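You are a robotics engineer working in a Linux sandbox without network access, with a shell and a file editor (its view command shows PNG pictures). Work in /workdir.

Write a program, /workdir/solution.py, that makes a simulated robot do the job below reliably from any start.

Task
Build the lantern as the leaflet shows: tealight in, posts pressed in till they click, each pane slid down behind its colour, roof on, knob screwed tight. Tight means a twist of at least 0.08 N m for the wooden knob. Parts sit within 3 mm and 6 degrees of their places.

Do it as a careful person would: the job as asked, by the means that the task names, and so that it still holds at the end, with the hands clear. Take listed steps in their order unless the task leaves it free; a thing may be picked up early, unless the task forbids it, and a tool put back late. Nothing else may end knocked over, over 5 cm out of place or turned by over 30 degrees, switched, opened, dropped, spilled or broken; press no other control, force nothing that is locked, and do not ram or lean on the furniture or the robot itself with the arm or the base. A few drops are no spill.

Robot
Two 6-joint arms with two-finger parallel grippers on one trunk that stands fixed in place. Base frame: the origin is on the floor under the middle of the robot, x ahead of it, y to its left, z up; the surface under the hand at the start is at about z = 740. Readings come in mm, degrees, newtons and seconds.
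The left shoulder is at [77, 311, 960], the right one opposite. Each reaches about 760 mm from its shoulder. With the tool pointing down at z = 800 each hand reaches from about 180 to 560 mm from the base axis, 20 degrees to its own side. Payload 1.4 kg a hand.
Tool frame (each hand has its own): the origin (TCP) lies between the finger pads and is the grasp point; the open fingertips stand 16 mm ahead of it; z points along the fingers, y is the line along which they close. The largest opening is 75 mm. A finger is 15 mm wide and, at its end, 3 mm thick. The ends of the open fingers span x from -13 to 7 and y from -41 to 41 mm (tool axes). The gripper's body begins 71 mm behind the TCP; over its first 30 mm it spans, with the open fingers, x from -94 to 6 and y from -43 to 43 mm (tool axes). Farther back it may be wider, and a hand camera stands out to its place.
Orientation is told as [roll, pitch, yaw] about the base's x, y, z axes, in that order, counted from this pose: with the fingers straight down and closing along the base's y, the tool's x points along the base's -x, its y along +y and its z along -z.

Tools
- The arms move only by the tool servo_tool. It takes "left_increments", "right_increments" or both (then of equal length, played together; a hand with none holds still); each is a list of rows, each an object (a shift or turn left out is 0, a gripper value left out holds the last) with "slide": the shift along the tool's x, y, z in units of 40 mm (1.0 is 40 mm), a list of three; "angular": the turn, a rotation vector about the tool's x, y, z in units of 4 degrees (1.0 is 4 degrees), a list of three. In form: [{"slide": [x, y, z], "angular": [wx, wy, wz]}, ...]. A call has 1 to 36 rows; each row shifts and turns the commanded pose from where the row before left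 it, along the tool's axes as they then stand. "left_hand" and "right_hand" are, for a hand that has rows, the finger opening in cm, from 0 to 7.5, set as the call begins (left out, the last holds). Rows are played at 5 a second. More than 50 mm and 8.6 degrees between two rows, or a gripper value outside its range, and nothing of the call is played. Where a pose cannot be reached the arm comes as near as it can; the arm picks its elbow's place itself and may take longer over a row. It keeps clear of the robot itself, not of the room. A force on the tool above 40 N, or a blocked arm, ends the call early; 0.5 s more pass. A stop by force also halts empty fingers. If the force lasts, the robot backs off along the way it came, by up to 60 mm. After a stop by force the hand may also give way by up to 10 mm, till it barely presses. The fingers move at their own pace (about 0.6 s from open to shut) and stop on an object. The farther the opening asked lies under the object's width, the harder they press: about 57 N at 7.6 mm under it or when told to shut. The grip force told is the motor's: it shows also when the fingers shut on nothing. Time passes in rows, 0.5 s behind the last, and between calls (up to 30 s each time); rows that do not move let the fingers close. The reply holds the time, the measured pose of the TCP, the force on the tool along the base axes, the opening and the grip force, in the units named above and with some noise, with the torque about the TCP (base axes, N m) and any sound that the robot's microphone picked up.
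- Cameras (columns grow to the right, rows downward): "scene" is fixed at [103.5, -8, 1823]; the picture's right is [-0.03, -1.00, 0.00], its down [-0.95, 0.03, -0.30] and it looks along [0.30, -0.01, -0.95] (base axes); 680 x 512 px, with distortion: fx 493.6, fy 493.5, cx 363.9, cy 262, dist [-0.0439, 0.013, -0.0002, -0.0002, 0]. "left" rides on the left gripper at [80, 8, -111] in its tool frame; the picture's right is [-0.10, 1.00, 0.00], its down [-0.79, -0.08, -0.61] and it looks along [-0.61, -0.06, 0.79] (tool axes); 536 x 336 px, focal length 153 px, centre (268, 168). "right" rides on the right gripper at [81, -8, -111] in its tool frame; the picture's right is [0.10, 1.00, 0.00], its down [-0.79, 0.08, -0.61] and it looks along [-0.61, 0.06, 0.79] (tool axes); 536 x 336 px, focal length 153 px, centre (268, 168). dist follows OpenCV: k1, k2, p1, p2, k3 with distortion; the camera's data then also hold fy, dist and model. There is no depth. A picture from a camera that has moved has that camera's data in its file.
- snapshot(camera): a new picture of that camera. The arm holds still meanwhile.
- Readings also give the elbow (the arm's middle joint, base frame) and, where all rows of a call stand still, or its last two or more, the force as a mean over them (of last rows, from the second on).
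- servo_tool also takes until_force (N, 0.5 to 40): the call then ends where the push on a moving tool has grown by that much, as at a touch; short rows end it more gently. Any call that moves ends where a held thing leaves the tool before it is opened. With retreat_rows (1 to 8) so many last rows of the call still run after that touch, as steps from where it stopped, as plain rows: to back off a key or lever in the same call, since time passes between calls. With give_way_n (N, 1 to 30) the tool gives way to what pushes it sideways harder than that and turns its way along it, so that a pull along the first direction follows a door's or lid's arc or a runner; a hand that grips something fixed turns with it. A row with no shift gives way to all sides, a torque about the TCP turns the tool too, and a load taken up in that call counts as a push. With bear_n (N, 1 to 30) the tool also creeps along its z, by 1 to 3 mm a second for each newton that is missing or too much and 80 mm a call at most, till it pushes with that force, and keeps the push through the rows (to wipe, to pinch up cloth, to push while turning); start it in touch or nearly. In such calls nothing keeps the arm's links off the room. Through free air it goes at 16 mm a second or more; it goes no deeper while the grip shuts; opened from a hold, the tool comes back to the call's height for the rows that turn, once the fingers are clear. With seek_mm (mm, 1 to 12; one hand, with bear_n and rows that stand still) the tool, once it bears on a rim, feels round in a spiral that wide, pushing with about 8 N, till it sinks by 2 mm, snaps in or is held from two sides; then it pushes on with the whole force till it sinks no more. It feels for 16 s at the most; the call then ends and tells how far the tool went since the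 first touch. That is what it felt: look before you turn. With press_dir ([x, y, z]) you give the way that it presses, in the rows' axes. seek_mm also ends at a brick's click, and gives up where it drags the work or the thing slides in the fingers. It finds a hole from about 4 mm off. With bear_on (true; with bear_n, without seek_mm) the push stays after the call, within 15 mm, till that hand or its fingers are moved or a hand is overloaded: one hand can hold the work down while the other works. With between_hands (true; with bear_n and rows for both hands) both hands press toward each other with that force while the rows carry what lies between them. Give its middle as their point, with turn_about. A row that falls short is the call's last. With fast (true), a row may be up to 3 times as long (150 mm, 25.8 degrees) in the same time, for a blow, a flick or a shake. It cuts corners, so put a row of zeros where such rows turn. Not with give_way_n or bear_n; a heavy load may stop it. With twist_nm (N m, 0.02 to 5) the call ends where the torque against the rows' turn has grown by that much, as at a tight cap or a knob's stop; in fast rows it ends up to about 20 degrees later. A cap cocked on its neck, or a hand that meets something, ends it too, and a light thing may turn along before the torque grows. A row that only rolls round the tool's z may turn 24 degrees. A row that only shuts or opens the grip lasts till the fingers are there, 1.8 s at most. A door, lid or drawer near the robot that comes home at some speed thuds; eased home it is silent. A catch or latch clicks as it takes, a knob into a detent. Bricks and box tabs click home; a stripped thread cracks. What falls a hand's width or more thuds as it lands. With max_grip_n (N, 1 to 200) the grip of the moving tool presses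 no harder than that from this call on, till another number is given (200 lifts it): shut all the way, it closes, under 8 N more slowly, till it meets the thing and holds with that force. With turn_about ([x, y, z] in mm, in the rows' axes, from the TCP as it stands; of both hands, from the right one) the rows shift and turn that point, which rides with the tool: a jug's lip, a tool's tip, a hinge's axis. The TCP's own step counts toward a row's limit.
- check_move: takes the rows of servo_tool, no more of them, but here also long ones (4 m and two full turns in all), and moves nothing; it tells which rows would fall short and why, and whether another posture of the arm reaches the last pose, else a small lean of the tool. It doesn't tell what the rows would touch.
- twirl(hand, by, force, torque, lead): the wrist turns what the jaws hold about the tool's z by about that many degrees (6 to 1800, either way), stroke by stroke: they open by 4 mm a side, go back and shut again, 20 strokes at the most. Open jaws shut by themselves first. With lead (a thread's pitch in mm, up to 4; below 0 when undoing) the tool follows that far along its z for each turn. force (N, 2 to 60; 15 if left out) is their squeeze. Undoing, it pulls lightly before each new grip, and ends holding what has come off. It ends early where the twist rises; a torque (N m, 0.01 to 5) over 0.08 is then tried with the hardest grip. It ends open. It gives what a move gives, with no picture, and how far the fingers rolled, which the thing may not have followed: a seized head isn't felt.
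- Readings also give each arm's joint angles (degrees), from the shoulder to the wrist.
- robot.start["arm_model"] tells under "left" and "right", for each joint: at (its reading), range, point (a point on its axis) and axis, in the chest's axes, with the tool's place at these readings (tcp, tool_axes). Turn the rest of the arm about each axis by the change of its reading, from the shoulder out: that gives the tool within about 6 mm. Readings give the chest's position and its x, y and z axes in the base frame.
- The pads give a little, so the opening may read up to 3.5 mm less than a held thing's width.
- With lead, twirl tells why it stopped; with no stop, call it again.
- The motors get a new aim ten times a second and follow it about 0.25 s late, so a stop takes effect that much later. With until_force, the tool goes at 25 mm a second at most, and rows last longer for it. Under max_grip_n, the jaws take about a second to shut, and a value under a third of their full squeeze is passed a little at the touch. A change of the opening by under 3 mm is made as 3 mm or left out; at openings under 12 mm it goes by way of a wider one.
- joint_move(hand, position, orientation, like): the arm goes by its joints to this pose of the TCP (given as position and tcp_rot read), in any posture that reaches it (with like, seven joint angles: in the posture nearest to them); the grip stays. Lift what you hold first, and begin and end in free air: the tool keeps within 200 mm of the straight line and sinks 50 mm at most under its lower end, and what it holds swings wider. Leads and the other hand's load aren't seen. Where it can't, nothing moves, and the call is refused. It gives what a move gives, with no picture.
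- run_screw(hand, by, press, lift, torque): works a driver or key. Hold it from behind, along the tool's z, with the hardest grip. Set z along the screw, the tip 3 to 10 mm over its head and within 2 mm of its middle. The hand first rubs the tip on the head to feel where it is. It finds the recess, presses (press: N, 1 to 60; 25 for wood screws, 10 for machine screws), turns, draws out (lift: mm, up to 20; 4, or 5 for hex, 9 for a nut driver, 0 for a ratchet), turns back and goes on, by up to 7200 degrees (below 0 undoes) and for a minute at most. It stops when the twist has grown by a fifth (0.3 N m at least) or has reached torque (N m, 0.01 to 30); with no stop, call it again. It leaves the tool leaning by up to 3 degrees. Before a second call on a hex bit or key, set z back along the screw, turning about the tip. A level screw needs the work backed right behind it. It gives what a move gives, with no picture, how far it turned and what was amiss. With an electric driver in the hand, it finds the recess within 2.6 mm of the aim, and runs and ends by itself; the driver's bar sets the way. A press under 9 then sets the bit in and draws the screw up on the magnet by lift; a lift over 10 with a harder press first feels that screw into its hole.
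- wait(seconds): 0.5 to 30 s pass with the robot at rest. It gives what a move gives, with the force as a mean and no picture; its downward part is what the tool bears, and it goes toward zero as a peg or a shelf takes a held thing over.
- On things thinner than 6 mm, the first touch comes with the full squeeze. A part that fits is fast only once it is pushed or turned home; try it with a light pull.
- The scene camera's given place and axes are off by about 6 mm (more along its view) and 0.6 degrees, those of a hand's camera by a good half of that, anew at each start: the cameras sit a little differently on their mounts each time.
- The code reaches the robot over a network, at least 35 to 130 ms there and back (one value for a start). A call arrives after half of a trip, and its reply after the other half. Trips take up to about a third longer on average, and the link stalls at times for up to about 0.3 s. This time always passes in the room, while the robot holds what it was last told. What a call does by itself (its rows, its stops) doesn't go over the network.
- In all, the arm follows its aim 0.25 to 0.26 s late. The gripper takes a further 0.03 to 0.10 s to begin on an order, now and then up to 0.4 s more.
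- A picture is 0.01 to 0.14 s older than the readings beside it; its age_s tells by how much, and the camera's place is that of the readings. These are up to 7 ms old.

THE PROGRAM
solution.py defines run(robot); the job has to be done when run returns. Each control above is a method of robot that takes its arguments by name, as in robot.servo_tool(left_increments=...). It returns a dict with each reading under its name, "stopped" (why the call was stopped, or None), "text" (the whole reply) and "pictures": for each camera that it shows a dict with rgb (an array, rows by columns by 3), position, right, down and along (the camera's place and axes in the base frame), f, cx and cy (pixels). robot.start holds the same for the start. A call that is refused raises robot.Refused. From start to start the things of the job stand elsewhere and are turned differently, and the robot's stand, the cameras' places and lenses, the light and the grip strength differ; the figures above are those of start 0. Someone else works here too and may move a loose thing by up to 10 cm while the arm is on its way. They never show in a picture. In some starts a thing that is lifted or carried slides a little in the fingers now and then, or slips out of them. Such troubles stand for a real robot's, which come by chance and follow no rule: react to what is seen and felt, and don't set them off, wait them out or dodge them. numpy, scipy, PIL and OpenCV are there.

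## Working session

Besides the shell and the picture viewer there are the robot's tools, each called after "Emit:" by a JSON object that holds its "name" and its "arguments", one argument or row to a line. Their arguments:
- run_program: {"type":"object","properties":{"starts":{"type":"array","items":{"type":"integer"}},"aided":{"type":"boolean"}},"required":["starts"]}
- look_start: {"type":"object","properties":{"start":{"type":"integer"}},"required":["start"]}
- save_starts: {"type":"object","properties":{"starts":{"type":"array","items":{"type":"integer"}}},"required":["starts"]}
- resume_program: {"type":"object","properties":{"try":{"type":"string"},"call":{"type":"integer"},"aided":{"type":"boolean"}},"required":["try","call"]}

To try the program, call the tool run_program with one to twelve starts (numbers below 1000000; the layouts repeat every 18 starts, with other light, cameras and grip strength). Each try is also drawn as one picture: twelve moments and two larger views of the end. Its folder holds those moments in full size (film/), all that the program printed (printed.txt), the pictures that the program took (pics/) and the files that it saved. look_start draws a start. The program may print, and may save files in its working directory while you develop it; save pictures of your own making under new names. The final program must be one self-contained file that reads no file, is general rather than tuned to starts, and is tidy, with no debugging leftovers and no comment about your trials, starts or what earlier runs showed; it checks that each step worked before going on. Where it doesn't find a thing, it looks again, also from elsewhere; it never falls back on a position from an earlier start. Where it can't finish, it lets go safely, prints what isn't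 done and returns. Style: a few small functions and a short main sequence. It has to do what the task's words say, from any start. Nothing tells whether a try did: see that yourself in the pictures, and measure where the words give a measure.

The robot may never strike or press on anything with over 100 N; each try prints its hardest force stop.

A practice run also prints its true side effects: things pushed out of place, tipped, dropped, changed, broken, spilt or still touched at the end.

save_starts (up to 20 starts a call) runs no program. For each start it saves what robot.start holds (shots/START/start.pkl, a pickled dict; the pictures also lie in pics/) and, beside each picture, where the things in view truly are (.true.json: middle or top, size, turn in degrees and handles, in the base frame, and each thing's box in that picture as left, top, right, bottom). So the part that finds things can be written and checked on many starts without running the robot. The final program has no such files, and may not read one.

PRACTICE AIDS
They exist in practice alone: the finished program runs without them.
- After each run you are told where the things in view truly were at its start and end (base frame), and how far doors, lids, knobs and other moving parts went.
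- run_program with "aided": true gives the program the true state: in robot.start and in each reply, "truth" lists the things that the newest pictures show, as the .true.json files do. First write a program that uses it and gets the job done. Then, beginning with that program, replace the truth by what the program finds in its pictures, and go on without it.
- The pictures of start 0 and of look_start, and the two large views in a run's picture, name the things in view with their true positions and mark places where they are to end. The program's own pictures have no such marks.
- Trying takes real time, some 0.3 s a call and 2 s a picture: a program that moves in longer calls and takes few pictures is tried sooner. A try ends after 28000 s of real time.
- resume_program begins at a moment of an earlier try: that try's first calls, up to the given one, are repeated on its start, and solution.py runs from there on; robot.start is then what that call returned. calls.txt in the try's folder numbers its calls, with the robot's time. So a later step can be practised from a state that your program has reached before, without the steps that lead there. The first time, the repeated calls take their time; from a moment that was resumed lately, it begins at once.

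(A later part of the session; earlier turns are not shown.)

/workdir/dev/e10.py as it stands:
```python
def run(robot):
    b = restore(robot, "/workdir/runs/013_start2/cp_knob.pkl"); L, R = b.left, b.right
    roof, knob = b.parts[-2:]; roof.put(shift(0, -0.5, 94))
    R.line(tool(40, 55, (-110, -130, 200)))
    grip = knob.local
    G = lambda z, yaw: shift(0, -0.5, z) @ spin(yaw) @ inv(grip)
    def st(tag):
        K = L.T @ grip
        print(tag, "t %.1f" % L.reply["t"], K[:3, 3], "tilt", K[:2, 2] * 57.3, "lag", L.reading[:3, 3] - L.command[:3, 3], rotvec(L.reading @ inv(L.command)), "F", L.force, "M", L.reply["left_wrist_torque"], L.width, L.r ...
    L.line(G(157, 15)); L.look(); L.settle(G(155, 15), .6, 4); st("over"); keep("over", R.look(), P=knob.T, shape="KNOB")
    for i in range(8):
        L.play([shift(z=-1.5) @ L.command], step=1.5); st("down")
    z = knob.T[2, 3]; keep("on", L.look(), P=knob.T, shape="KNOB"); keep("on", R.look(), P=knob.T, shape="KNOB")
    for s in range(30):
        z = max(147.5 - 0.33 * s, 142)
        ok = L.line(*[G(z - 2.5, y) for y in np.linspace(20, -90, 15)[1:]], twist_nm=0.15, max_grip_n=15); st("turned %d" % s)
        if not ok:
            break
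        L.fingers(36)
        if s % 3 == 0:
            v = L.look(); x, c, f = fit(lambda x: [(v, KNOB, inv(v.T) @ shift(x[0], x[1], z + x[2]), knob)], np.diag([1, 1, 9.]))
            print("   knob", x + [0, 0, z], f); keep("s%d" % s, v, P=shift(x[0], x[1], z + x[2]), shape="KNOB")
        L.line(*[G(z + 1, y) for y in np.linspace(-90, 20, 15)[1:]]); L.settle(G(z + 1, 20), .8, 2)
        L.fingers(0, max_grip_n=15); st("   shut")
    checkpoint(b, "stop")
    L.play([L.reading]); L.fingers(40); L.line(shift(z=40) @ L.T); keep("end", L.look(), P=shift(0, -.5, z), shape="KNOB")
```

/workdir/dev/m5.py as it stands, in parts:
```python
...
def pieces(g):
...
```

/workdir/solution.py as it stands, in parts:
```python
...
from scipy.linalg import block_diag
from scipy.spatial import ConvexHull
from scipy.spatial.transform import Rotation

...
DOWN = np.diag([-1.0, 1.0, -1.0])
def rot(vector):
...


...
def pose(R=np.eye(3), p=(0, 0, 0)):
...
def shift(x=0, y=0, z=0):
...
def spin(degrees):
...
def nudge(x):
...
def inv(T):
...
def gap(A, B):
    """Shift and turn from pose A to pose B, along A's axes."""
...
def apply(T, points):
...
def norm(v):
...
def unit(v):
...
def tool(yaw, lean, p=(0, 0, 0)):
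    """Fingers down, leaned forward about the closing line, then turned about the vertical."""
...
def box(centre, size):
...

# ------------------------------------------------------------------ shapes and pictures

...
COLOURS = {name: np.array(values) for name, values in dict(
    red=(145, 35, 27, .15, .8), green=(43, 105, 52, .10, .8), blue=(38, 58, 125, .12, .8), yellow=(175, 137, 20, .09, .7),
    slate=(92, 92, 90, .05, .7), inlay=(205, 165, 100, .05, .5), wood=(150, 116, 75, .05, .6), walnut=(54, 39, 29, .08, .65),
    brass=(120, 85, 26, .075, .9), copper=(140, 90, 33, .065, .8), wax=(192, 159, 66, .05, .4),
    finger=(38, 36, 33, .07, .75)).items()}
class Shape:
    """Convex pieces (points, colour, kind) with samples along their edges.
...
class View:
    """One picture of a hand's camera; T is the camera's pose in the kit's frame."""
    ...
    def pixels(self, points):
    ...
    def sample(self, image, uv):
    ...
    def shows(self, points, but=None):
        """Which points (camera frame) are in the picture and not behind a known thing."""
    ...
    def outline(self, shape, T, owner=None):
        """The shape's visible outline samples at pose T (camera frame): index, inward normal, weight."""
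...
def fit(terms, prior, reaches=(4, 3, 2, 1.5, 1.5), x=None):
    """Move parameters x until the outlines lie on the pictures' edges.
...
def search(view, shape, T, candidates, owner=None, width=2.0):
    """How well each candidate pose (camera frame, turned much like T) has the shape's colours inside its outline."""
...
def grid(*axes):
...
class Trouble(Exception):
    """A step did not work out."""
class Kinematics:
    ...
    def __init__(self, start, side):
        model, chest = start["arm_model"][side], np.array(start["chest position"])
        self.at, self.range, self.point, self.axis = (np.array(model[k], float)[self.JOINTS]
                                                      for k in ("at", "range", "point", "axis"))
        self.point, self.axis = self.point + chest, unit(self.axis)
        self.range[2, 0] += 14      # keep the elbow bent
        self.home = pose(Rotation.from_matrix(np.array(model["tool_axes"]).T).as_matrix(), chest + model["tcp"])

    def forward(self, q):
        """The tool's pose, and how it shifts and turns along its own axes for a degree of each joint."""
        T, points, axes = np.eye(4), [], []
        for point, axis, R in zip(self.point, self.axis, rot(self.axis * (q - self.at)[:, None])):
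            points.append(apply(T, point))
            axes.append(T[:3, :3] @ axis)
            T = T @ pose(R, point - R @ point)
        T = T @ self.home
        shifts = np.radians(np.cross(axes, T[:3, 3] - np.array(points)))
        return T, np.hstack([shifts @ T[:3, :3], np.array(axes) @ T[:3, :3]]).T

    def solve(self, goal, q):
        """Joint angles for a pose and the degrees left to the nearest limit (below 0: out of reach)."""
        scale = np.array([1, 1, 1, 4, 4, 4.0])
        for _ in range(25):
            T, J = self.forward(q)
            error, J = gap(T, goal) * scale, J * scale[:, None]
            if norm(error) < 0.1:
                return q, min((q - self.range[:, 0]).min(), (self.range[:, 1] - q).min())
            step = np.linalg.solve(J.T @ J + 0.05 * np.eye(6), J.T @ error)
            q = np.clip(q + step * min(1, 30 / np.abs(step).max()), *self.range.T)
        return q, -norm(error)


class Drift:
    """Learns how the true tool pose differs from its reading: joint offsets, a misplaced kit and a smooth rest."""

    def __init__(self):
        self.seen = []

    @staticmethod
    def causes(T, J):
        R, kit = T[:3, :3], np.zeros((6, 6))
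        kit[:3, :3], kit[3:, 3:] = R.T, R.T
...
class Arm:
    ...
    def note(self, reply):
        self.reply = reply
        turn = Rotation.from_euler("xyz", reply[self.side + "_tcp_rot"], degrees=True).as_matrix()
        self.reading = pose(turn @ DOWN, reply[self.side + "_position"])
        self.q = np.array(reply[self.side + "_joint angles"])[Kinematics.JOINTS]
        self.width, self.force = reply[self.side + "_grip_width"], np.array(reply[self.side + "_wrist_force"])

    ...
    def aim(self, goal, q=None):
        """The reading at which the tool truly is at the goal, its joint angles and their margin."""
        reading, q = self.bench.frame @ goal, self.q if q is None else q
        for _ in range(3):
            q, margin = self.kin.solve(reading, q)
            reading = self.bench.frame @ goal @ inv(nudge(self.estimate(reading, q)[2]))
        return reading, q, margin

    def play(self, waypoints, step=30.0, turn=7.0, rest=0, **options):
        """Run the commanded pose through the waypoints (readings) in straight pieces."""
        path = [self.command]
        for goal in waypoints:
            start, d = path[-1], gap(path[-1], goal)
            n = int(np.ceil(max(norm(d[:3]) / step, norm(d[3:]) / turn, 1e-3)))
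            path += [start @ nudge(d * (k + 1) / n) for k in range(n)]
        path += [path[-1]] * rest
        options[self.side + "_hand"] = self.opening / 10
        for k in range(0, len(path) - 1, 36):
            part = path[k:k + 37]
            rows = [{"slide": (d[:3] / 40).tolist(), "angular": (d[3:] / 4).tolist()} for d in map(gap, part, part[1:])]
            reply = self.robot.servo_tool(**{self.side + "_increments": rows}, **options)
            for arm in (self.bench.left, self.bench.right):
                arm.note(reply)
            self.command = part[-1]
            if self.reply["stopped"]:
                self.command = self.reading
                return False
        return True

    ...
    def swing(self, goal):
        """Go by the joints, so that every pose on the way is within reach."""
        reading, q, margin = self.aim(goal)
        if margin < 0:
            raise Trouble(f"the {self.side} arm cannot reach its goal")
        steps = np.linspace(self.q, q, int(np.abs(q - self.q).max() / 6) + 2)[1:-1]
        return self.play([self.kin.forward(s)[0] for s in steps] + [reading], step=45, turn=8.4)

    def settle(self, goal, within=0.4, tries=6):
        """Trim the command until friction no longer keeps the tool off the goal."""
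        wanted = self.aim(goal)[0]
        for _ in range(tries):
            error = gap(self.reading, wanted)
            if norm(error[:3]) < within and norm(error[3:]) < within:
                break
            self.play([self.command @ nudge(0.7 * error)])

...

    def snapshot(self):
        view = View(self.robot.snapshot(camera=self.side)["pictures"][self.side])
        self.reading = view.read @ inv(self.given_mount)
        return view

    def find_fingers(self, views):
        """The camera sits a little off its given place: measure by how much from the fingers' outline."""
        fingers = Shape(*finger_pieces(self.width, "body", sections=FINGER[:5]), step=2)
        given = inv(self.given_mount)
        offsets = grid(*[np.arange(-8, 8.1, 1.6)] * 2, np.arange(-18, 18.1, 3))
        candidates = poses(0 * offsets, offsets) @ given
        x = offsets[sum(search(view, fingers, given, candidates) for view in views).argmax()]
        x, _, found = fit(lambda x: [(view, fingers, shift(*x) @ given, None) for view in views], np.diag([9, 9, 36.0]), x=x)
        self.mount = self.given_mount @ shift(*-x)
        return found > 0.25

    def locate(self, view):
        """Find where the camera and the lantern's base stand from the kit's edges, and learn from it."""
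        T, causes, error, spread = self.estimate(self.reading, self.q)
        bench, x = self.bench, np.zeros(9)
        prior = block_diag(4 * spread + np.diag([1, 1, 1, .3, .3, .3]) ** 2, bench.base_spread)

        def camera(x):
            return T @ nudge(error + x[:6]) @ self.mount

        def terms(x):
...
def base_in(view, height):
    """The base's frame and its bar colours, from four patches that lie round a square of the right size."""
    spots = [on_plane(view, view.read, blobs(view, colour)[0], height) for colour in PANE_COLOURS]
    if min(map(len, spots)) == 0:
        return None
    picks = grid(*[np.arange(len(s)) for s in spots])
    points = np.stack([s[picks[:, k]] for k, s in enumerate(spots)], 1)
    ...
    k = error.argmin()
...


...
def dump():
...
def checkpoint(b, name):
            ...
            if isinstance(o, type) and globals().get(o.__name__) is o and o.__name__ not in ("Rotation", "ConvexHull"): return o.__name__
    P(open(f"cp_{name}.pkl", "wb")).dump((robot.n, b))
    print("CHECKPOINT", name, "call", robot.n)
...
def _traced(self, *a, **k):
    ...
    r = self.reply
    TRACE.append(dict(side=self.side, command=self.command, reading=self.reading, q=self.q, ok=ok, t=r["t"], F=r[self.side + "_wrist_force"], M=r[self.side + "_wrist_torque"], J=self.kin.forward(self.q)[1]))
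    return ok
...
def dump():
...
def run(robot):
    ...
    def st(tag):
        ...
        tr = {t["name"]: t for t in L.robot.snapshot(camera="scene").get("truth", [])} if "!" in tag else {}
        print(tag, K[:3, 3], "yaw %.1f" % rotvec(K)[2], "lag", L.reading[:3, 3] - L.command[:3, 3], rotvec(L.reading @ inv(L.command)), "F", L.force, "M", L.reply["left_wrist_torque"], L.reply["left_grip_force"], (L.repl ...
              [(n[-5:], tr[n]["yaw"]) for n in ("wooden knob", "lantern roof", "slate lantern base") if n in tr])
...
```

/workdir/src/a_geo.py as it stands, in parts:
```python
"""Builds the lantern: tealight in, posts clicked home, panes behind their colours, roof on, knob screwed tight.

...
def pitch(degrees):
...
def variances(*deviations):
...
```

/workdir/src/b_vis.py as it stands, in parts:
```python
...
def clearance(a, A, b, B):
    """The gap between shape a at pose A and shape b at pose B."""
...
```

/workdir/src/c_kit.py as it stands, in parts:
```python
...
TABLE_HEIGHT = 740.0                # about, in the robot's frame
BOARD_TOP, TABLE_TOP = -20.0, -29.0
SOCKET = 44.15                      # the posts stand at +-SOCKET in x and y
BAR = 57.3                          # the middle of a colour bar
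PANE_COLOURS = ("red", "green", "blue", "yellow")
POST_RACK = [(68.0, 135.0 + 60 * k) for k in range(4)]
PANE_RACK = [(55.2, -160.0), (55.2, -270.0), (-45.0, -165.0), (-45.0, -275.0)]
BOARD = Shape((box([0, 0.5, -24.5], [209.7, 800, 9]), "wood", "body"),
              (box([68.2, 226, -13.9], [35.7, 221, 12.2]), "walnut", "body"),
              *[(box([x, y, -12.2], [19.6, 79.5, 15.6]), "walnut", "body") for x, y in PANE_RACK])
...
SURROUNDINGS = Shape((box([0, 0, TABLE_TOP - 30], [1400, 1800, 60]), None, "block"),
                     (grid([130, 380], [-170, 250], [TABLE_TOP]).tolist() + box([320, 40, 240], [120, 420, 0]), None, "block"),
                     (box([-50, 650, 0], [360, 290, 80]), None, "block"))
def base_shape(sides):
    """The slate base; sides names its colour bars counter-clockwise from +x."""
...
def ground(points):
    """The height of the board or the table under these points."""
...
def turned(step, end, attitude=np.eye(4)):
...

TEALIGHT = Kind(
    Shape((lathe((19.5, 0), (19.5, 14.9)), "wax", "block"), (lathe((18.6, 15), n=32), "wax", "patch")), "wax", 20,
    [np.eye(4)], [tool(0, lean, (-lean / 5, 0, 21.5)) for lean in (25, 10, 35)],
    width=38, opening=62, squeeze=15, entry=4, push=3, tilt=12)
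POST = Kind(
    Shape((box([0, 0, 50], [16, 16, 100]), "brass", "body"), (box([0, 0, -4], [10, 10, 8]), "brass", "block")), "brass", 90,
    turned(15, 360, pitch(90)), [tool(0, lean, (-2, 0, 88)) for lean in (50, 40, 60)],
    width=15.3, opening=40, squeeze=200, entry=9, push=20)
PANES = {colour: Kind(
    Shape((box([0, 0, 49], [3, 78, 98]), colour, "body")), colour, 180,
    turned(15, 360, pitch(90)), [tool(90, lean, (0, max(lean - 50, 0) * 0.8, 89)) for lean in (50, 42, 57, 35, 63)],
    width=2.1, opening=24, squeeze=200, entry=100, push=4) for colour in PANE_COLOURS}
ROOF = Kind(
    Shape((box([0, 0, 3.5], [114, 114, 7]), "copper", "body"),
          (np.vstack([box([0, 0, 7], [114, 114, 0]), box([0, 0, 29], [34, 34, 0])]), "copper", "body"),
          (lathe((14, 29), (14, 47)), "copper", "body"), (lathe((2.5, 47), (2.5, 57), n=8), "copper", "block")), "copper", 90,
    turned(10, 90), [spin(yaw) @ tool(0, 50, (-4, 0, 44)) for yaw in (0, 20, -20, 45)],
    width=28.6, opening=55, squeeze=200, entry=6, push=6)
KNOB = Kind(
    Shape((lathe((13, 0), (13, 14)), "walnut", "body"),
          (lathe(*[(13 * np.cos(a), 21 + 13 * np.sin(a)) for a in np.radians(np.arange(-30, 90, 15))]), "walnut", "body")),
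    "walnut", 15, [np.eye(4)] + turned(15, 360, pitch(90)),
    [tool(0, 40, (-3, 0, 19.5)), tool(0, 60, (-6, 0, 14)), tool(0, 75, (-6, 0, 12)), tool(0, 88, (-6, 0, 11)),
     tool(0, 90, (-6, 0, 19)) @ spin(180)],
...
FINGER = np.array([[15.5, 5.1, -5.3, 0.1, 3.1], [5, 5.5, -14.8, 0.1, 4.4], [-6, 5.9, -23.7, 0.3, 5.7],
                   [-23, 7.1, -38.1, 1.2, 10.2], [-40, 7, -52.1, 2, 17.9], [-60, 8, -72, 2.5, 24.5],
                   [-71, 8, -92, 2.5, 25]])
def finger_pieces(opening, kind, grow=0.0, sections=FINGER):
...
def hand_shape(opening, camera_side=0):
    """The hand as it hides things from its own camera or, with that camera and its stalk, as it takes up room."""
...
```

```bash
cd /workdir/src && python - <<'E'
s=open('c_kit.py').read()
s=s.replace('''(grid([130, 380], [-170, 250], [TABLE_TOP]).tolist() + box([320, 40, 240], [120, 420, 0]), None, "block"),''','''(np.vstack([box([255, 40, TABLE_TOP], [250, 420, 0]), box([340, 40, 240], [80, 420, 0])]), None, "block"),''')
open('c_kit.py','w').write(s)
E
cat > d_arm.py <<'E'
# ------------------------------------------------------------------ the arms


class Kinematics:
    JOINTS = [0, 1, 3, 4, 5, 6]

    def __init__(self, start, side):
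        model, chest = start["arm_model"][side], np.array(start["chest position"])
        self.at, self.range, self.point, self.axis = (np.array(model[k], float)[self.JOINTS]
                                                      for k in ("at", "range", "point", "axis"))
        self.point, self.axis = self.point + chest, unit(self.axis)
        self.range[2, 0] += 14      # keep the elbow bent
        self.home = pose(Rotation.from_matrix(np.array(model["tool_axes"]).T).as_matrix(), chest + model["tcp"])

    def forward(self, q):
        """The tool's pose, and how it shifts and turns along its own axes for a degree of each joint."""
        T, points, axes = np.eye(4), [], []
        for point, axis, R in zip(self.point, self.axis, rot(self.axis * (q - self.at)[:, None])):
            points.append(apply(T, point))
            axes.append(T[:3, :3] @ axis)
            T = T @ pose(R, point - R @ point)
        T = T @ self.home
        shifts = np.radians(np.cross(axes, T[:3, 3] - np.array(points)))
        return T, np.hstack([shifts @ T[:3, :3], np.array(axes) @ T[:3, :3]]).T

    def solve(self, goal, q):
        """Joint angles for a pose and the degrees left to the nearest limit (below 0: out of reach)."""
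        scale = np.array([1, 1, 1, 4, 4, 4.0])
        for _ in range(20):
            T, J = self.forward(q)
            error, J = gap(T, goal) * scale, J * scale[:, None]
            if norm(error) < 0.1:
                return q, min((q - self.range[:, 0]).min(), (self.range[:, 1] - q).min())
            step = np.linalg.solve(J.T @ J + 0.05 * np.eye(6), J.T @ error)
            q = np.clip(q + step * min(1, 30 / np.abs(step).max()), *self.range.T)
        return q, -norm(error)


class Drift:
    """Learns how the true tool pose differs from its reading: joint offsets, a misplaced kit and a smooth rest."""

    def __init__(self):
        self.seen = []

    @staticmethod
    def causes(T, J):
        R, kit = T[:3, :3], np.zeros((6, 6))
        kit[:3, :3], kit[3:, 3:] = R.T, R.T
        kit[:3, 3:] = R.T @ np.radians(np.cross(np.eye(3), T[:3, 3])).T
        return np.hstack([J * [1, 1, 1.2, 2, 2, 3], kit * [12, 12, 5, .3, .3, 3], np.diag([1.5, 1.5, 1.5, .5, .5, .5])])

    @staticmethod
    def covariance(q1, causes1, q2, causes2):
        near = np.exp(-.5 * (norm(q1[:, None] - q2) / 30) ** 2)
        return causes1 @ causes2.T + np.kron(near, variances(1, 1, 1, .2, .2, .2))

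    def add(self, q, causes, error, spread):
        self.seen = self.seen[:4] + self.seen[4:][-45:] + [(q, causes, error, spread)]
        q, causes, error, spread = zip(*self.seen)
        self.q, self.all_causes = np.array(q), np.vstack(causes)
        play = np.r_[np.full(len(q) - 1, 0.4), 0.15] ** 2
        noise = block_diag(*spread) + np.kron(np.diag(play), variances(1, 1, 1, .25, .25, .25))
        self.inverse = np.linalg.inv(self.covariance(self.q, self.all_causes, self.q, self.all_causes) + noise)
        self.weights = self.inverse @ np.concatenate(error)

    def predict(self, q, causes):
        own = self.covariance(q[None], causes, q[None], causes)
        if not self.seen:
            return np.zeros(6), own
        cross = self.covariance(q[None], causes, self.q, self.all_causes)
        return cross @ self.weights, own - cross @ self.inverse @ cross.T


class Arm:
    """One arm and its camera. Poses given to it are true poses in the kit's frame."""

    def __init__(self, robot, side, bench):
        self.robot, self.side, self.bench = robot, side, bench
        self.sign = 1 if side == "left" else -1
        self.kin, self.drift = Kinematics(robot.start, side), Drift()
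        self.note(robot.start)
        self.command, self.opening, self.gains = self.reading, self.width, []
        self.mount = self.given_mount = inv(self.reading) @ View(robot.start["pictures"][side]).read

    def note(self, reply):
        turn = Rotation.from_euler("xyz", reply[self.side + "_tcp_rot"], degrees=True).as_matrix()
        self.reading = pose(turn @ DOWN, reply[self.side + "_position"])
        self.q = np.array(reply[self.side + "_joint angles"])[Kinematics.JOINTS]
        self.width, self.reply = reply[self.side + "_grip_width"], reply

    def estimate(self, reading, q):
        """The reading in the kit's frame, what may set the tool off it, and by how much (mean and covariance)."""
        T = inv(self.bench.frame) @ reading
        causes = Drift.causes(T, self.kin.forward(q)[1])
        return (T, causes) + self.drift.predict(q, causes)

    def truly(self, reading, q):
        T, _, error, _ = self.estimate(reading, q)
        return T @ nudge(error)

    @property
    def T(self):
        return self.truly(self.reading, self.q)

    @property
    def lag(self):
        """How far the tool stays above its aim: friction, and whatever it bears on."""
        return self.reading[2, 3] - self.command[2, 3]

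    @property
    def other(self):
        return self.bench.right if self is self.bench.left else self.bench.left

    def aim(self, goal):
        """The reading at which the tool truly is at the goal, its joint angles and their margin."""
        reading, q = self.bench.frame @ goal, self.kin.at
        for _ in range(3):
            q, margin = self.kin.solve(reading, q)
            if margin < -60:
                break
            reading = self.bench.frame @ goal @ inv(nudge(self.estimate(reading, q)[2]))
        return reading, q, margin

    def room(self, T, opening, but=None, load=None):
        """How far the hand at pose T, and its load, stay from everything else."""
        own = [(hand_shape(round(opening), self.sign), T)] + ([(load.shape, T @ load.local)] if load else [])
        things = [(SURROUNDINGS, np.eye(4))] + [(p.shape, p.T) for p in self.bench.known() if p not in (but, load)]
        other = hand_shape(round(self.other.width), -self.sign), self.other.T
        return min(min(clearance(*mine, *other) - 25, *[clearance(*mine, *thing) for thing in things]) for mine in own)

    def effort(self, goals, opening, but=None):
        """How awkward these poses are, from want of room or of reach; infinite where they cannot be had."""
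        room = margin = 30
        for goal in goals:
            room = min(room, self.room(goal, opening, but))
            margin = min(margin, self.aim(goal)[2]) if room > 1 else 0
            if margin < 2:
                return np.inf
        return 10 / room + 15 / margin

    def play(self, waypoints, step=30.0, turn=7.0, rest=0, **options):
        """Run the commanded pose through the waypoints (readings) in straight pieces."""
        path = [self.command]
        for goal in waypoints:
            start, d = path[-1], gap(path[-1], goal)
            n = int(np.ceil(max(norm(d[:3]) / step, norm(d[3:]) / turn, 1e-3)))
            path += [start @ nudge(d * (k + 1) / n) for k in range(n)]
        path += [path[-1]] * rest
        options[self.side + "_hand"] = self.opening / 10
        for k in range(0, len(path) - 1, 36):
            part = path[k:k + 37]
            rows = [{"slide": (d[:3] / 40).tolist(), "angular": (d[3:] / 4).tolist()} for d in map(gap, part, part[1:])]
            reply = self.robot.servo_tool(**{self.side + "_increments": rows}, **options)
            self.note(reply)
            self.other.note(reply)
            self.command = self.reading if reply["stopped"] else part[-1]
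            if reply["stopped"] and "twist_nm" not in options:
                raise Trouble(f"the {self.side} arm was stopped: {reply['stopped']}")

    def line(self, *goals, **options):
        self.play([self.aim(goal)[0] for goal in goals], **options)

    def swing(self, q):
        """Go by the joints, so that every pose on the way is within reach."""
        steps = np.linspace(self.q, q, int(np.abs(q - self.q).max() / 6) + 2)[1:]
        self.play([self.kin.forward(s)[0] for s in steps], step=45, turn=8.4)

    def shortfall(self, stops):
        """By how much a way through these joint angles lacks room, allowing for tight spots at its ends."""
        load = next((p for p in self.bench.parts if p.carrier is self), None)
        steps = np.vstack([np.linspace(a, b, int(np.abs(b - a).max() / 3) + 2) for a, b in zip(stops, stops[1:])])
        path = np.array([self.truly(self.kin.forward(q)[0], q) for q in steps])
        room = np.array([self.room(T, max(self.opening, self.width), load=load) for T in path])
        ends = [room[k] - 2 + 0.2 * norm(path[:, :3, 3] - path[k, :3, 3]) for k in (0, -1)]
        return (np.minimum(np.minimum(*ends), 20) - room).max()

    def travel(self, goal):
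        """Go to the goal directly or, where things stand in the way, over and round them."""
        start, (_, end, margin), best = self.T, self.aim(goal), (12, None)
        top = max(start[2, 3], goal[2, 3])
        detours = [[shift(-back, 0, top + rise - T[2, 3]) @ T for T in ends]
                   for back, rise in ((0, 0), (0, 50), (70, 20), (70, 100), (150, 60), (150, 150))
                   for ends in ([start], [goal], [start, goal])]
        for vias in [[]] + detours if margin >= 0 else []:
            aims = [self.aim(via) for via in vias]
            if all(margin > 1 for _, _, margin in aims):
                stops = [q for _, q, _ in aims] + [end]
                best = min(best, (self.shortfall([self.q] + stops), stops), key=lambda way: way[0])
                if best[0] <= 0:
                    break
        if best[1] is None:
            raise Trouble(f"the {self.side} arm finds no free way")
        for q in best[1]:
            self.swing(q)

    def settle(self, goal, within=0.7):
        """Trim the command until friction no longer keeps the tool off the goal."""
        for _ in range(3):
            error = gap(self.T, goal)
            if norm(error[:3]) > within or norm(error[3:]) > within:
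                self.play([self.command @ nudge(0.7 * error)])

    def fingers(self, opening, **options):
        self.opening = opening
        self.play([], rest=5, **options)

    def snapshot(self):
        view = View(self.robot.snapshot(camera=self.side)["pictures"][self.side], np.median(self.gains or [1], axis=0))
        self.reading = view.read @ inv(self.given_mount)
        return view

    def find_fingers(self, views):
        """The camera sits a little off its given place: measure by how much from the fingers' outline."""
        fingers, given = Shape(*finger_pieces(self.width, "body", sections=FINGER[:5]), step=2), inv(self.given_mount)
        tries = grid(*[np.arange(-8, 8.1, 1.6)] * 2, np.arange(-18, 18.1, 3), [0], [0], [0])
        x = tries[sum(search(view, fingers, given, nudge(tries) @ given, self) for view in views).argmax(), :3]
        x, _, found = fit(lambda x: [(view, fingers, shift(*x) @ given, self) for view in views], variances(3, 3, 6), x)
        self.mount = self.given_mount @ shift(*-x)
        return found > 0.25

    def furnish(self, view, camera):
        """Give a picture its camera's pose, and tell it what may hide things in it."""
        view.T, hands = camera, {self: inv(self.mount), self.other: inv(camera) @ self.other.T}
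        view.blockers = [(arm, hand_shape(round(arm.width)), T) for arm, T in hands.items()]
        view.blockers += [(p, p.shape, hands[p.carrier] @ p.local if p.carrier in hands else inv(camera) @ p.T)
                          for p in self.bench.known()]

    def locate(self, view):
        """Find where the camera and the lantern's base stand from the kit's edges, and learn from it."""
        T, causes, error, spread = self.estimate(self.reading, self.q)
        board, base, x = self.bench.board, self.bench.base, np.zeros(9)
        prior = block_diag(4 * spread + variances(1, 1, 1, .3, .3, .3), base.spread)

        def camera(x):
            return T @ nudge(error + x[:6]) @ self.mount

        def base_pose(x):
            return base.T @ shift(x[6], x[7]) @ spin(x[8])

        def terms(x):
            return [(view, BOARD, inv(camera(x)), board), (view, base.shape, inv(camera(x)) @ base_pose(x), base)]

        self.furnish(view, camera(x))
        if np.trace(spread[3:, 3:]) > 1:
            turns = nudge(grid([0], [0], [0], *[np.arange(-7, 7.1)] * 2, np.arange(-6, 6.1, 2)))
            best = turns[sum(search(view, shape, P, turns @ P, owner) for _, shape, P, owner in terms(x)).argmax()]
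            x[:6] = gap(T, camera(x) @ inv(best) @ inv(self.mount)) - error
            x = fit(terms, prior, x, (7, 6, 5, 4))[0]
            self.furnish(view, camera(x))
        x, spread, view.found = fit(terms, prior, x)
        if view.found > 0.35:
            self.drift.add(self.q, causes, error + x[:6], spread[:6, :6])
            base.local, base.spread = base_pose(x), spread[6:, 6:] + variances(.3, .3, .2)
        self.furnish(view, self.T @ self.mount)
        return view

    def balance(self, view):
        """The board's wood tells this camera's colour cast and brightness."""
        wood = apply(inv(view.T), grid(np.arange(-90, 91, 15), np.arange(-390, 391, 15), [BOARD_TOP]))
        wood = view.pixels(wood[view.shows(wood)])
        if len(wood) > 60 and view.found > 0.35:
            gain = COLOURS["wood"][:3] / np.median(view.sample(view.rgb, wood), 0)
            self.gains.append(gain * np.median(self.gains or [1], axis=0))

    def look(self):
        view = self.locate(self.snapshot())
        self.balance(view)
        return view


class Part:
    """A thing that rides with its carrier (the base or a hand) or stands by itself; its pose is None till it is found."""

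    def __init__(self, name, shape, T=None, kind=None, home=None):
        self.name, self.shape, self.kind, self.home = name, shape, kind, home
        self.carrier, self.local, self.spread = None, T, variances(1, 1, 1, 1, 1, 1)

    @property
    def T(self):
        return self.carrier.T @ self.local if self.carrier else self.local

    def put(self, T, carrier=None):
        self.carrier, self.local = carrier, inv(carrier.T) @ T if carrier else T


class Bench:
    """The two arms and what is known of the kit."""

    def __init__(self, robot):
        self.frame, self.parts = np.eye(4), []
        self.board, self.base = Part("board", BOARD, np.eye(4)), None
        self.left, self.right = Arm(robot, "left", self), Arm(robot, "right", self)

    def known(self):
        return [part for part in [self.board, self.base] + self.parts if part.local is not None]


E
cat > e_find.py <<'E'
# ------------------------------------------------------------------ finding things

SURE = 0.4      # a thing is there when this share of its outline shows
DRAWS = np.random.default_rng(0).normal(size=(800, 6)) * np.linspace(0, 2, 800)[:, None]


def base_in(view):
    """The base's frame and its bar colours, from four patches that lie round a square of the right size."""
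    spots = []
    for colour in PANE_COLOURS:
        _, _, stats, middles = cv2.connectedComponentsWithStats((view.like(COLOURS[colour]) > 0.3).astype(np.uint8))
        middles = middles[1:][stats[1:, cv2.CC_STAT_AREA] >= 8][:20]
        rays = np.c_[(middles - view.centre) / view.f, np.ones(len(middles))] @ view.read[:3, :3].T
        spots.append(view.read[:3, 3] + rays * (TABLE_HEIGHT - TABLE_TOP - view.read[2, 3]) / np.minimum(rays[:, 2:], -1e-3))
    if min(map(len, spots)) == 0:
        return None
    picks = grid(*[range(len(s)) for s in spots]).astype(int)
    points = np.stack([s[picks[:, k]] for k, s in enumerate(spots)], 1)
    spokes = (points - points.mean(1, keepdims=True)) @ [1, 1j, 0]
    yaw = np.angle((spokes ** 4).sum(1)) / 4
    side = np.round((np.angle(spokes) - yaw[:, None]) / (np.pi / 2)).astype(int) % 4
    error = np.abs(spokes - BAR * np.exp(1j * (yaw[:, None] + side * np.pi / 2))).max(1)
    error[(np.sort(side) != np.arange(4)).any(1)] = np.inf
    k = error.argmin()
    if error[k] > 14:
        return None
    return shift(*points[k].mean(0)) @ spin(np.degrees(yaw[k])), [PANE_COLOURS[i] for i in np.argsort(side[k])]


def match(views, part, T, spread, frame=None):
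    """The pose near T in which the part fits the pictures best: (share of its outline found, pose, covariance).

    Shifts and turns count along the axes of the frame, by default level ones through the part's middle.
    """
    frame = shift(*apply(T, part.shape.middle)) if frame is None else frame
    tries = DRAWS @ np.linalg.cholesky(spread).T

    def moved(x):
        return frame @ nudge(x) @ inv(frame) @ T

    def terms(x):
        return [(view, part.shape, inv(view.T) @ moved(x), part) for view in views]

    score = sum(search(view, part.shape, P, inv(view.T) @ moved(tries), part) for view, _, P, _ in terms(tries[0]))
    near, best = (fit(terms, spread, tries[k]) for k in (0, score.argmax()))
    x, spread, found = best if best[2] > near[2] + 0.05 else near
    return found, moved(x), spread


def resting(part, attitude, place):
    """The part's pose when it lies in this attitude with its middle over the place."""
    x, y, _ = place - apply(attitude, part.shape.middle)
    return shift(x, y, ground(place) - apply(attitude, part.shape.rim)[:, 2].min()) @ attitude


def spot(view, part):
    """Search a whole picture for a loose part: patches of its colour first, then its outline in every attitude."""
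    xs, ys, size = np.arange(-220, 141, 5), np.arange(-600, 601, 5), np.median(part.shape.size)
    places = grid(xs, ys, [0])
    places[:, 2] = ground(places) + 12
    points = apply(inv(view.T), places)
    like = view.sample(view.like(COLOURS[part.kind.colour]), view.pixels(points)) * view.shows(points, part)
    narrow, wide = (cv2.GaussianBlur(like.reshape(len(xs), -1), (0, 0), size / k).ravel() for k in (20, 6))
    patches, guesses = narrow - wide, []
    offsets = nudge(grid(*[np.linspace(-1, 1, 13) * (10 + size / 6)] * 2, *[[0]] * 4))
    for _ in range(5):
        place = places[patches.argmax()]
        patches[norm(places - place) < size] = -1
        for attitude in part.kind.rests:
            tries = offsets @ resting(part, attitude, place)
            score = search(view, part.shape, inv(view.T) @ tries[len(tries) // 2], inv(view.T) @ tries, part)
            guesses.append((score.max(), tries[score.argmax()]))
    guesses.sort(key=lambda guess: -guess[0])
    spread = variances(4, 4, 3, part.kind.tilt, part.kind.tilt, 6)
    found, T, spread = max((match([view], part, T, spread) for _, T in guesses[:6]), key=lambda m: m[0])
    if found > SURE:
        part.put(T)
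        part.spread = spread
    return found > SURE


def confirm(view, part):
    """Is a part still about where it was? If so, take over what the picture adds."""
    found, T, spread = match([view], part, part.T, part.spread + variances(1.5, 1.5, 1, .5, .5, .5))
    if found > SURE:
        part.put(T, part.carrier)
        part.spread = spread
    return found > SURE


def look_at(arm, point, distance, yaw=0):
    """Take a picture that shows the point clear of the fingers, from about this distance and direction."""
    choices = []
    for turn, lean in grid(np.arange(-90, 91, 30), (10, 25, 40, 55)):
        camera = tool(turn, lean) @ arm.mount
        goal = tool(turn, lean, point - apply(camera, unit(np.array([0, -0.3, 1])) * distance))
        choices.append((arm.effort([goal], arm.width) + abs(turn - yaw) / 60 + lean / 30, goal))
    arm.travel(min(choices, key=lambda choice: choice[0])[1])
    return arm.look()


def find(arm, part):
    """Look for a part from one place after another, and then once more from close by."""
    places = [] if part.local is None else [apply(part.T, part.shape.middle)]
    places += [np.array([x, y * arm.sign, BOARD_TOP]) for x, y in ((10, 340), (0, 440), (-20, 220), (-100, 330), (0, 40))]
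    for k, place in enumerate(places * 2):
        part.put(None)
        yaw = 0 if k < len(places) else -45 * arm.sign
        if spot(look_at(arm, place, 270, yaw), part):
            if spot(look_at(arm, apply(part.T, part.shape.middle), 140 + part.shape.size.max() / 2, yaw), part):
                return
    part.put(None)
    raise Trouble(f"the {part.name} is nowhere to be seen")


def survey(robot):
    """Find the base, get to know the hands' cameras and see which pane stands in which rack."""
    bench = Bench(robot)
    arms, views = (bench.right, bench.left), {}
    for k, (yaw, x, y) in enumerate(((-30, 380, 220), (-10, 400, 130), (-40, 340, 150), (0, 330, 200), (-20, 430, 170))):
        for arm in arms:
            arm.swing(arm.aim(tool(yaw * arm.sign, 25, (x, y * arm.sign, 950)))[1])
            views.setdefault(arm, [View(robot.start["pictures"][arm.side])]).append(arm.snapshot())
        seen = [base for arm in arms for view in views[arm][1:] if (base := base_in(view))]
        if k > 0 and seen and all([arm.find_fingers(views[arm]) for arm in arms]):
            break
    if not seen:
        raise Trouble("the lantern's base is nowhere to be seen")
    bench.frame, sides = seen[-1]
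    bench.base = Part("base", base_shape(sides), np.eye(4))
    bench.base.spread = variances(1, 1, 1)

    corners = [(1, -1), (1, 1), (-1, -1), (-1, 1)]
    posts = [Part("post", POST.shape, shift(x, y, -8), POST, shift(i * SOCKET, j * SOCKET, -1))
             for (x, y), (i, j) in zip(POST_RACK, corners)]
    slots = [shift(x, y, BOARD_TOP) @ pitch(2) for x, y in PANE_RACK]
    panes = [Part(colour + " pane", PANES[colour].shape, slot, PANES[colour], spin(90 * k) @ shift(SOCKET))
             for k, (colour, slot) in enumerate(zip(sides, slots))]
    bench.parts = [Part("tealight", TEALIGHT.shape, None, TEALIGHT, shift(z=-2)), *posts, *panes,
                   Part("roof", ROOF.shape, None, ROOF, shift(z=94)), Part("knob", KNOB.shape, None, KNOB, shift(z=141))]

    for arm in arms[::-1]:
        views = []
        for yaw, lean, x, y, z in ((-25, 10, -100, 150, 220), (-50, 35, -40, 140, 170), (10, 30, -70, 200, 190)):
            arm.swing(arm.aim(tool(yaw * arm.sign, lean, (x, y * arm.sign, z)))[1])
            views.append(arm.look())
        if not arm.drift.seen:
            raise Trouble("the board cannot be made out")
    scores = [[sum(search(view, pane.shape, inv(view.T) @ owner.T, inv(view.T) @ owner.T[None], owner)[0] for view in views)
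               for owner in panes] for pane in panes]
    for pane, k in zip(panes, linear_sum_assignment(scores, maximize=True)[1]):
        pane.put(slots[k])
    return bench


E
cat > f_job.py <<'E'
# ------------------------------------------------------------------ handling

STROKE = 100        # degrees that the knob is turned between two grips


def best_turn(arm, part, T, grip, goals):
    """Of the part's like-looking turns about its axis at pose T, the handiest for this grip: (effort, turned pose)."""
    choices = [T @ turn for turn in turned(part.kind.symmetry, 360)]
    efforts = [arm.effort(goals(P @ grip), part.kind.opening, part) if (P @ grip)[2, 2] < 0.1 else np.inf for P in choices]
    return min(efforts), choices[int(np.argmin(efforts))]


def plan(arm, part, source, target):
    """The handiest way to take a part from one pose to another: (effort, grip, the two poses as turned for it)."""
    def taking(G):
        return [G, G @ shift(z=-45), shift(z=25) @ G]

    def placing(G):
        stroke = [target @ spin(-STROKE) @ inv(target) @ G] if part.kind is KNOB and target[2, 3] > 100 else []
        return [shift(z=part.kind.entry + 20) @ G, G, G @ shift(z=-35)] + stroke

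    best = (np.inf, None, None, None)
    for rank, grip in enumerate(part.kind.grips):
        take, taken = best_turn(arm, part, source, grip, taking)
        if take + rank / 3 < best[0]:
            place, placed = best_turn(arm, part, target, grip, placing)
            best = min(best, (take + place + rank / 3, grip, taken, placed), key=lambda way: way[0])
    return best


def watch(arm, part, helper=None):
    """See how a part sits in the fingers now."""
    views = [eye.look() for eye in (arm, helper) if eye]
    found, T, _ = match(views, part, part.T, variances(3, .5, 3, 1, 3, 1), arm.T)
    if found > SURE:
        part.put(T, arm)
    if abs(arm.width - part.kind.width) > max(1.5, part.kind.width / 7):
        raise Trouble(f"the {part.name} has slipped out of the fingers")


def pick(arm, part, grip):
    """Close in on a part, making sure on the way that it is still there; grip it and lift it."""
    arm.opening, first = part.kind.opening, part.T
    arm.travel(part.T @ grip @ shift(z=-45))
    for back in (18, 0, None):
        if not confirm(arm.look(), part) or norm(gap(first, part.T)[:3]) > 10:
            raise Trouble(f"the {part.name} is not where it was")
        if back is not None:
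            arm.line(part.T @ grip @ shift(z=-back), step=12)
    arm.settle(part.T @ grip)
    arm.fingers(0, max_grip_n=part.kind.squeeze)
    off = gap(part.T @ grip, arm.T) * [1, 0, 1, 0, 1, 0]      # the pads centre and align it
    part.carrier, part.local = arm, inv(grip @ nudge(off))
    if abs(arm.width - part.kind.width) > max(1.5, part.kind.width / 7):
        raise Trouble(f"the fingers missed the {part.name}")
    arm.line(shift(z=25) @ arm.T, step=8)
    watch(arm, part)


def sink(arm, part, target, limit):
    """Lower a held part straight on to its place until it clicks or the arm's lag shows that it bears on something."""
    for _ in range(40):
        goal = target @ inv(part.local)
        error = gap(arm.T, goal)
        x, y, z = arm.T[:3, :3] @ error[:3]
        if "snap" in arm.reply["text"] or arm.lag > limit or z > 8:
            break
        step = min(-z - 4, 20) if 7 < -z < part.kind.entry - 8 else 2.5
        sideways = (arm.command - arm.reading)[:2, 3]
        x, y = np.clip(sideways + 0.7 * np.array([x, y]), -7, 7) - sideways
        arm.play([shift(x, y, -step) @ arm.command @ nudge(error * [0, 0, 0, .7, .7, .7])], step=max(step / 4, 1.3))
    return -z


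def lower(arm, part, target, helper=None):
    """Bring a held part over its place (a function, as the base may give way) and seat it, feeling round if need be."""
    def above(height, dx=0, dy=0):
        return shift(dx, dy, part.kind.entry + height) @ target() @ inv(part.local)

    arm.travel(above(20))
    for dx, dy in ((0, 0), (0, 0), (2, 2), (-2, -2), (2, -2), (-2, 2)):
        watch(arm, part, helper)
        arm.line(above(7, dx, dy), step=5)
        free = arm.lag
        watch(arm, part, helper)
        arm.settle(above(6, dx, dy))
        height = sink(arm, part, shift(dx, dy) @ target(), free + part.kind.push)
        arm.bench.base.spread += variances(1, 1, 1)
        if "snap" in arm.reply["text"] or part.kind is not POST and height < max(3, part.kind.entry / 20):
            return
        arm.line(above(20), step=8)
    raise Trouble(f"the {part.name} does not go into its place")


def let_go(arm):
    """Stop pushing, open the fingers and back away along them."""
    held = [part for part in arm.bench.parts if part.carrier is arm]
    arm.play([arm.reading], step=5)
    for part in held:
        arm.fingers(part.kind.opening)
        part.put(part.T)
    arm.line(arm.T @ shift(z=-35), step=12)


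def at_home(views, part, base):
    """Do the pictures show the part in its place?"""
    found, T, _ = match(views, part, base.T @ part.home, variances(2, 2, 3, 2, 2, 2))
    off = gap(base.T @ part.home @ shift(*part.shape.middle), T @ shift(*part.shape.middle))
    done = found > SURE and norm(off[:3]) < 2.8 and norm(off[3:]) < 5
    part.put(base.T @ part.home if done else T, base if done else None)
    return done


def screw(arm, knob):
    """Turn the knob clockwise stroke by stroke, following it down, until the twist stops two strokes running."""
    base, stops, grip = arm.bench.base, 0, inv(knob.local)
    yaw = gap(base.T, knob.T)[5]

    def about_stud(height, turn):
        return base.T @ shift(z=height) @ spin(yaw + turn) @ grip

    for k in range(36):
        height = max(147.5 - STROKE / 360 * 1.2 * k, 141.5)
        arm.line(*[about_stud(height - 2.5, -a) for a in np.linspace(0, STROKE, 15)[1:]], twist_nm=0.15)
        stops = stops + 1 if arm.reply["stopped"] else 0
        knob.put(base.T @ shift(z=height), base)
        arm.play([arm.reading]) if stops else None
        arm.fingers(40)
        base.spread += variances(.5, .5, .5)
        if stops >= 2 or k % 3 == 0:
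            arm.look()
        if stops >= 2:
            return
        turn = gap(about_stud(0, 0) @ inv(grip), arm.T @ inv(grip))[5]
        if k == 0:
            grip = tool(0, 45, (-3, 0, 19))
        arm.line(*[about_stud(height + 1, a) for a in np.linspace(turn, 0, 15)[1:]])
        if k % 3 == 0:
            arm.look()
        arm.settle(about_stud(height + 1, 0), 0.9)
        arm.fingers(0, max_grip_n=KNOB.squeeze)
        if abs(arm.width - KNOB.width) > 3:
            raise Trouble("the knob is not on its stud")
    raise Trouble("the knob does not get tight")


def park(arm):
    arm.travel(tool(10 * arm.sign, 25, (-140, 300 * arm.sign, 190)))


def install(arm, part, helper=None):
    """One go at a part: find it, take it, seat it, let go and check it."""
    base = arm.bench.base
    if part.local is None:
        find(arm, part)
    effort, grip, part.local, placed = plan(arm, part, part.T, base.T @ part.home)
    if grip is None:
        raise Trouble(f"no grip takes the {part.name} to its place")
    home = inv(base.T) @ placed
    pick(arm, part, grip)
    if helper:
        helper.opening = 0
        helper.travel(tool(-65, 58, (-70, 170, 200)))
    lower(arm, part, lambda: base.T @ home @ shift(z=7 * (part.kind is KNOB)), helper)
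    if part.kind is KNOB:
        screw(arm, part)
    let_go(arm)
    if not at_home([eye.look() for eye in (arm, helper) if eye], part, base):
        raise Trouble(f"the {part.name} does not sit in its place")


def insist(arm, part, helper=None):
    for attempt in range(4):
        try:
            return install(arm, part, helper)
        except Trouble as trouble:
            print(f"{trouble}; trying again")
            let_go(arm)
            find(arm, part)
    raise Trouble(f"the {part.name} could not be fitted")


def run(robot):
    bench = survey(robot)
    left, right = bench.left, bench.right
    tealight, *others, roof, knob = bench.parts
    posts, panes = others[:4], others[4:]
    park(left)
    insist(right, tealight)
    park(right)
    for post in posts:
        insist(left, post)
    park(left)
    while panes:
        pane = min(panes, key=lambda pane: plan(right, pane, pane.T, bench.base.T @ pane.home)[0])
        insist(right, pane, left)
        panes.remove(pane)
    park(right)
    insist(left, roof)
    insist(left, knob)
    park(left)
E
cat > z_dev.py <<'E'


# ------------------------------------------------------------------ development aids
import pickle, time, sys, traceback
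np.set_printoptions(precision=1, suppress=True, linewidth=220)
LOG, STATE = [], dict(n=0, bench=None, cpu=time.process_time())
class Counted:
    def __init__(self, robot):
        self.robot, self.start, self.Refused = robot, robot.start, robot.Refused
    def __getattr__(self, name):
        f = getattr(self.robot, name)
        def call(**kw):
            STATE["n"] += 1
            r = f(**kw)
            if "t" in r: STATE["t"] = r["t"]
            if r.get("truth"): STATE["truth"] = r["truth"]
            s = [l for l in r["text"].split("\n") if "heard" in l]
            if s or r.get("stopped"): say("   !!", r.get("stopped") or "", s)
            return r
        return call
def say(*a):
    print("[%d %.0fs]" % (STATE["n"], STATE.get("t", 0)), *a)
def short(T):
    return None if T is None else gap(np.eye(4), T)
def wrap(owner, name, after=None, before=None):
    f = owner[name] if isinstance(owner, dict) else getattr(owner, name)
    def g(*a, **k):
        if before: before(*a, **k)
        r = f(*a, **k)
        if after: after(r, *a, **k)
        return r
    owner.__setitem__(name, g) if isinstance(owner, dict) else setattr(owner, name, g)
G = globals()
def _snap(view, arm):
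    view.index = len(LOG)
    LOG.append(dict(side=arm.side, rgb=view.rgb.clip(0, 255).astype(np.uint8), read=view.read, T=view.read, n=STATE["n"], marks=[], f=view.f, truth=STATE.get("truth"),
                    width=arm.width, q=arm.q, reading=arm.reading, gain=np.median(arm.gains or [1], axis=0)))
wrap(Arm, "snapshot", _snap)
def _preloc(arm, view): STATE["before"] = arm.T
def _loc(view, arm, _):
    LOG[view.index].update(T=view.T, found=view.found, tool=arm.T, mount=arm.mount, frame=arm.bench.frame, blockers=[(getattr(o, "name", None) or o.side, getattr(o, "width", None), T) for o, s, T in view.blockers])
    say("    look", arm.side[0], view.index, "%.2f" % view.found, "jump", gap(STATE["before"], arm.T), "base", short(arm.bench.base.T)[[0, 1, 5]])
wrap(Arm, "locate", _loc, _preloc)
def _match(r, views, part, T, spread, frame=None):
    caller = sys._getframe(2).f_code.co_name
    for v in views: LOG[v.index]["marks"].append(dict(name=part.name, T0=T, T=r[1], found=r[0], caller=caller, spread=spread, frame=frame))
    fr = shift(*apply(T, part.shape.middle)) if frame is None else frame
    if caller != "<genexpr>": say("    ", caller, part.name, [v.index for v in views], "%.2f" % r[0], "moved", short(inv(fr) @ r[1] @ inv(T) @ fr))
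wrap(G, "match", _match)
wrap(G, "spot", lambda r, view, part: say("   spot", part.name, view.index, r, short(part.local), np.array([m["found"] for m in LOG[view.index]["marks"]]) * 100))
wrap(Arm, "find_fingers", lambda r, arm, views: say("fingers", arm.side, r, gap(arm.given_mount, arm.mount)[:3]))
def _yl(T):
    z, y = T[:3, 2], T[:3, 1]
    return "yaw %.0f lean %.0f" % (np.degrees(np.arctan2(-y[0], y[1])), np.degrees(np.arctan2(z[0] * y[1] - z[1] * y[0], -z[2])))
wrap(G, "plan", lambda r, arm, part, s, t: say("  plan", part.name, "%.1f" % r[0], "" if r[1] is None else _yl(r[2] @ r[1]) + " -> " + _yl(r[3] @ r[1]), "cpu %.0f" % (time.process_time() - STATE["cpu"])))
wrap(Arm, "swing", lambda r, arm, q: say("    swing", arm.side[0], arm.T[:3, 3], _yl(arm.T), "lag", (arm.reading - arm.command)[:3, 3]))
wrap(Arm, "fingers", lambda r, arm, o, **k: say("    fingers", arm.side[0], o, "->", arm.width, arm.reply[arm.side + "_grip_force"]))
wrap(Arm, "settle", lambda r, arm, goal, *a: say("    settled", arm.T[:3, 3] - goal[:3, 3], gap(goal, arm.T)[3:], "lag", (arm.reading - arm.command)[:3, 3]))
def _play(r, arm, *a, **k):
    f = sys._getframe(2)
    if f.f_code.co_name == "sink":
        part, target = f.f_locals["part"], f.f_locals["target"]
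        say("      sink", part.T[:3, 3] - target[:3, 3], short(part.T @ inv(target))[3:], "lag", (arm.reading - arm.command)[:3, 3], "limit %.1f" % f.f_locals["limit"], "F", np.array(arm.reply[arm.side + "_wrist_force"]))
    if "twist_nm" in k:
        say("      stroke", arm.T[:3, 3], _yl(arm.T), "lag", (arm.reading - arm.command)[:3, 3], "M", arm.reply[arm.side + "_wrist_torque"], arm.width)
wrap(Arm, "play", _play)
def checkpoint(name):
    class P(pickle.Pickler):
        def persistent_id(self, o):
            if isinstance(o, Counted): return "robot"
            if isinstance(o, type) and G.get(o.__name__) is o and o.__name__ not in ("Rotation", "ConvexHull"): return o.__name__
            return NAMED.get(id(o))
    P(open(f"cp_{name}.pkl", "wb")).dump((STATE["n"], STATE["bench"]))
NAMED = {id(eval(e)): e for k in ["TEALIGHT", "POST", "ROOF", "KNOB"] + ["PANES['%s']" % c for c in PANE_COLOURS] for e in (k, k + ".shape")}
def restore(robot, path):
    class U(pickle.Unpickler):
        def persistent_load(self, k): return robot if k == "robot" else eval(k, G)
    STATE["n"], bench = U(open(path, "rb")).load()
    return bench
def _begin(arm, part, *a):
    STATE["bench"] = arm.bench
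    k = arm.bench.parts.index(part)
    say("=====", part.name, k); checkpoint(STATE["n"])
wrap(G, "insist", None, _begin)
_run = run
def run(robot):
    robot = Counted(robot)
    if RESUME:
        G["survey"] = lambda r: restore(r, RESUME)
    try:
        _run(robot)
    except Exception:
        print(traceback.format_exc())
    finally:
        say("END cpu %.0f" % (time.process_time() - STATE["cpu"]))
        pickle.dump(LOG, open("log.pkl", "wb"))
E
cat > mk.sh <<'E'
#!/bin/bash
# mk.sh [checkpoint path] : development build;  mk.sh final : clean build
cd /workdir/src
if [ "$1" = final ]; then cat [a-g]_*.py > ../solution.py
else (cat [a-g]_*.py z_dev.py; echo "RESUME = '$1'") > ../solution.py; fi
python -c "import ast;ast.parse(open('/workdir/solution.py').read())" && wc -l ../solution.py
E
chmod +x mk.sh; ./mk.sh
```

```text
1138 ../solution.py
```

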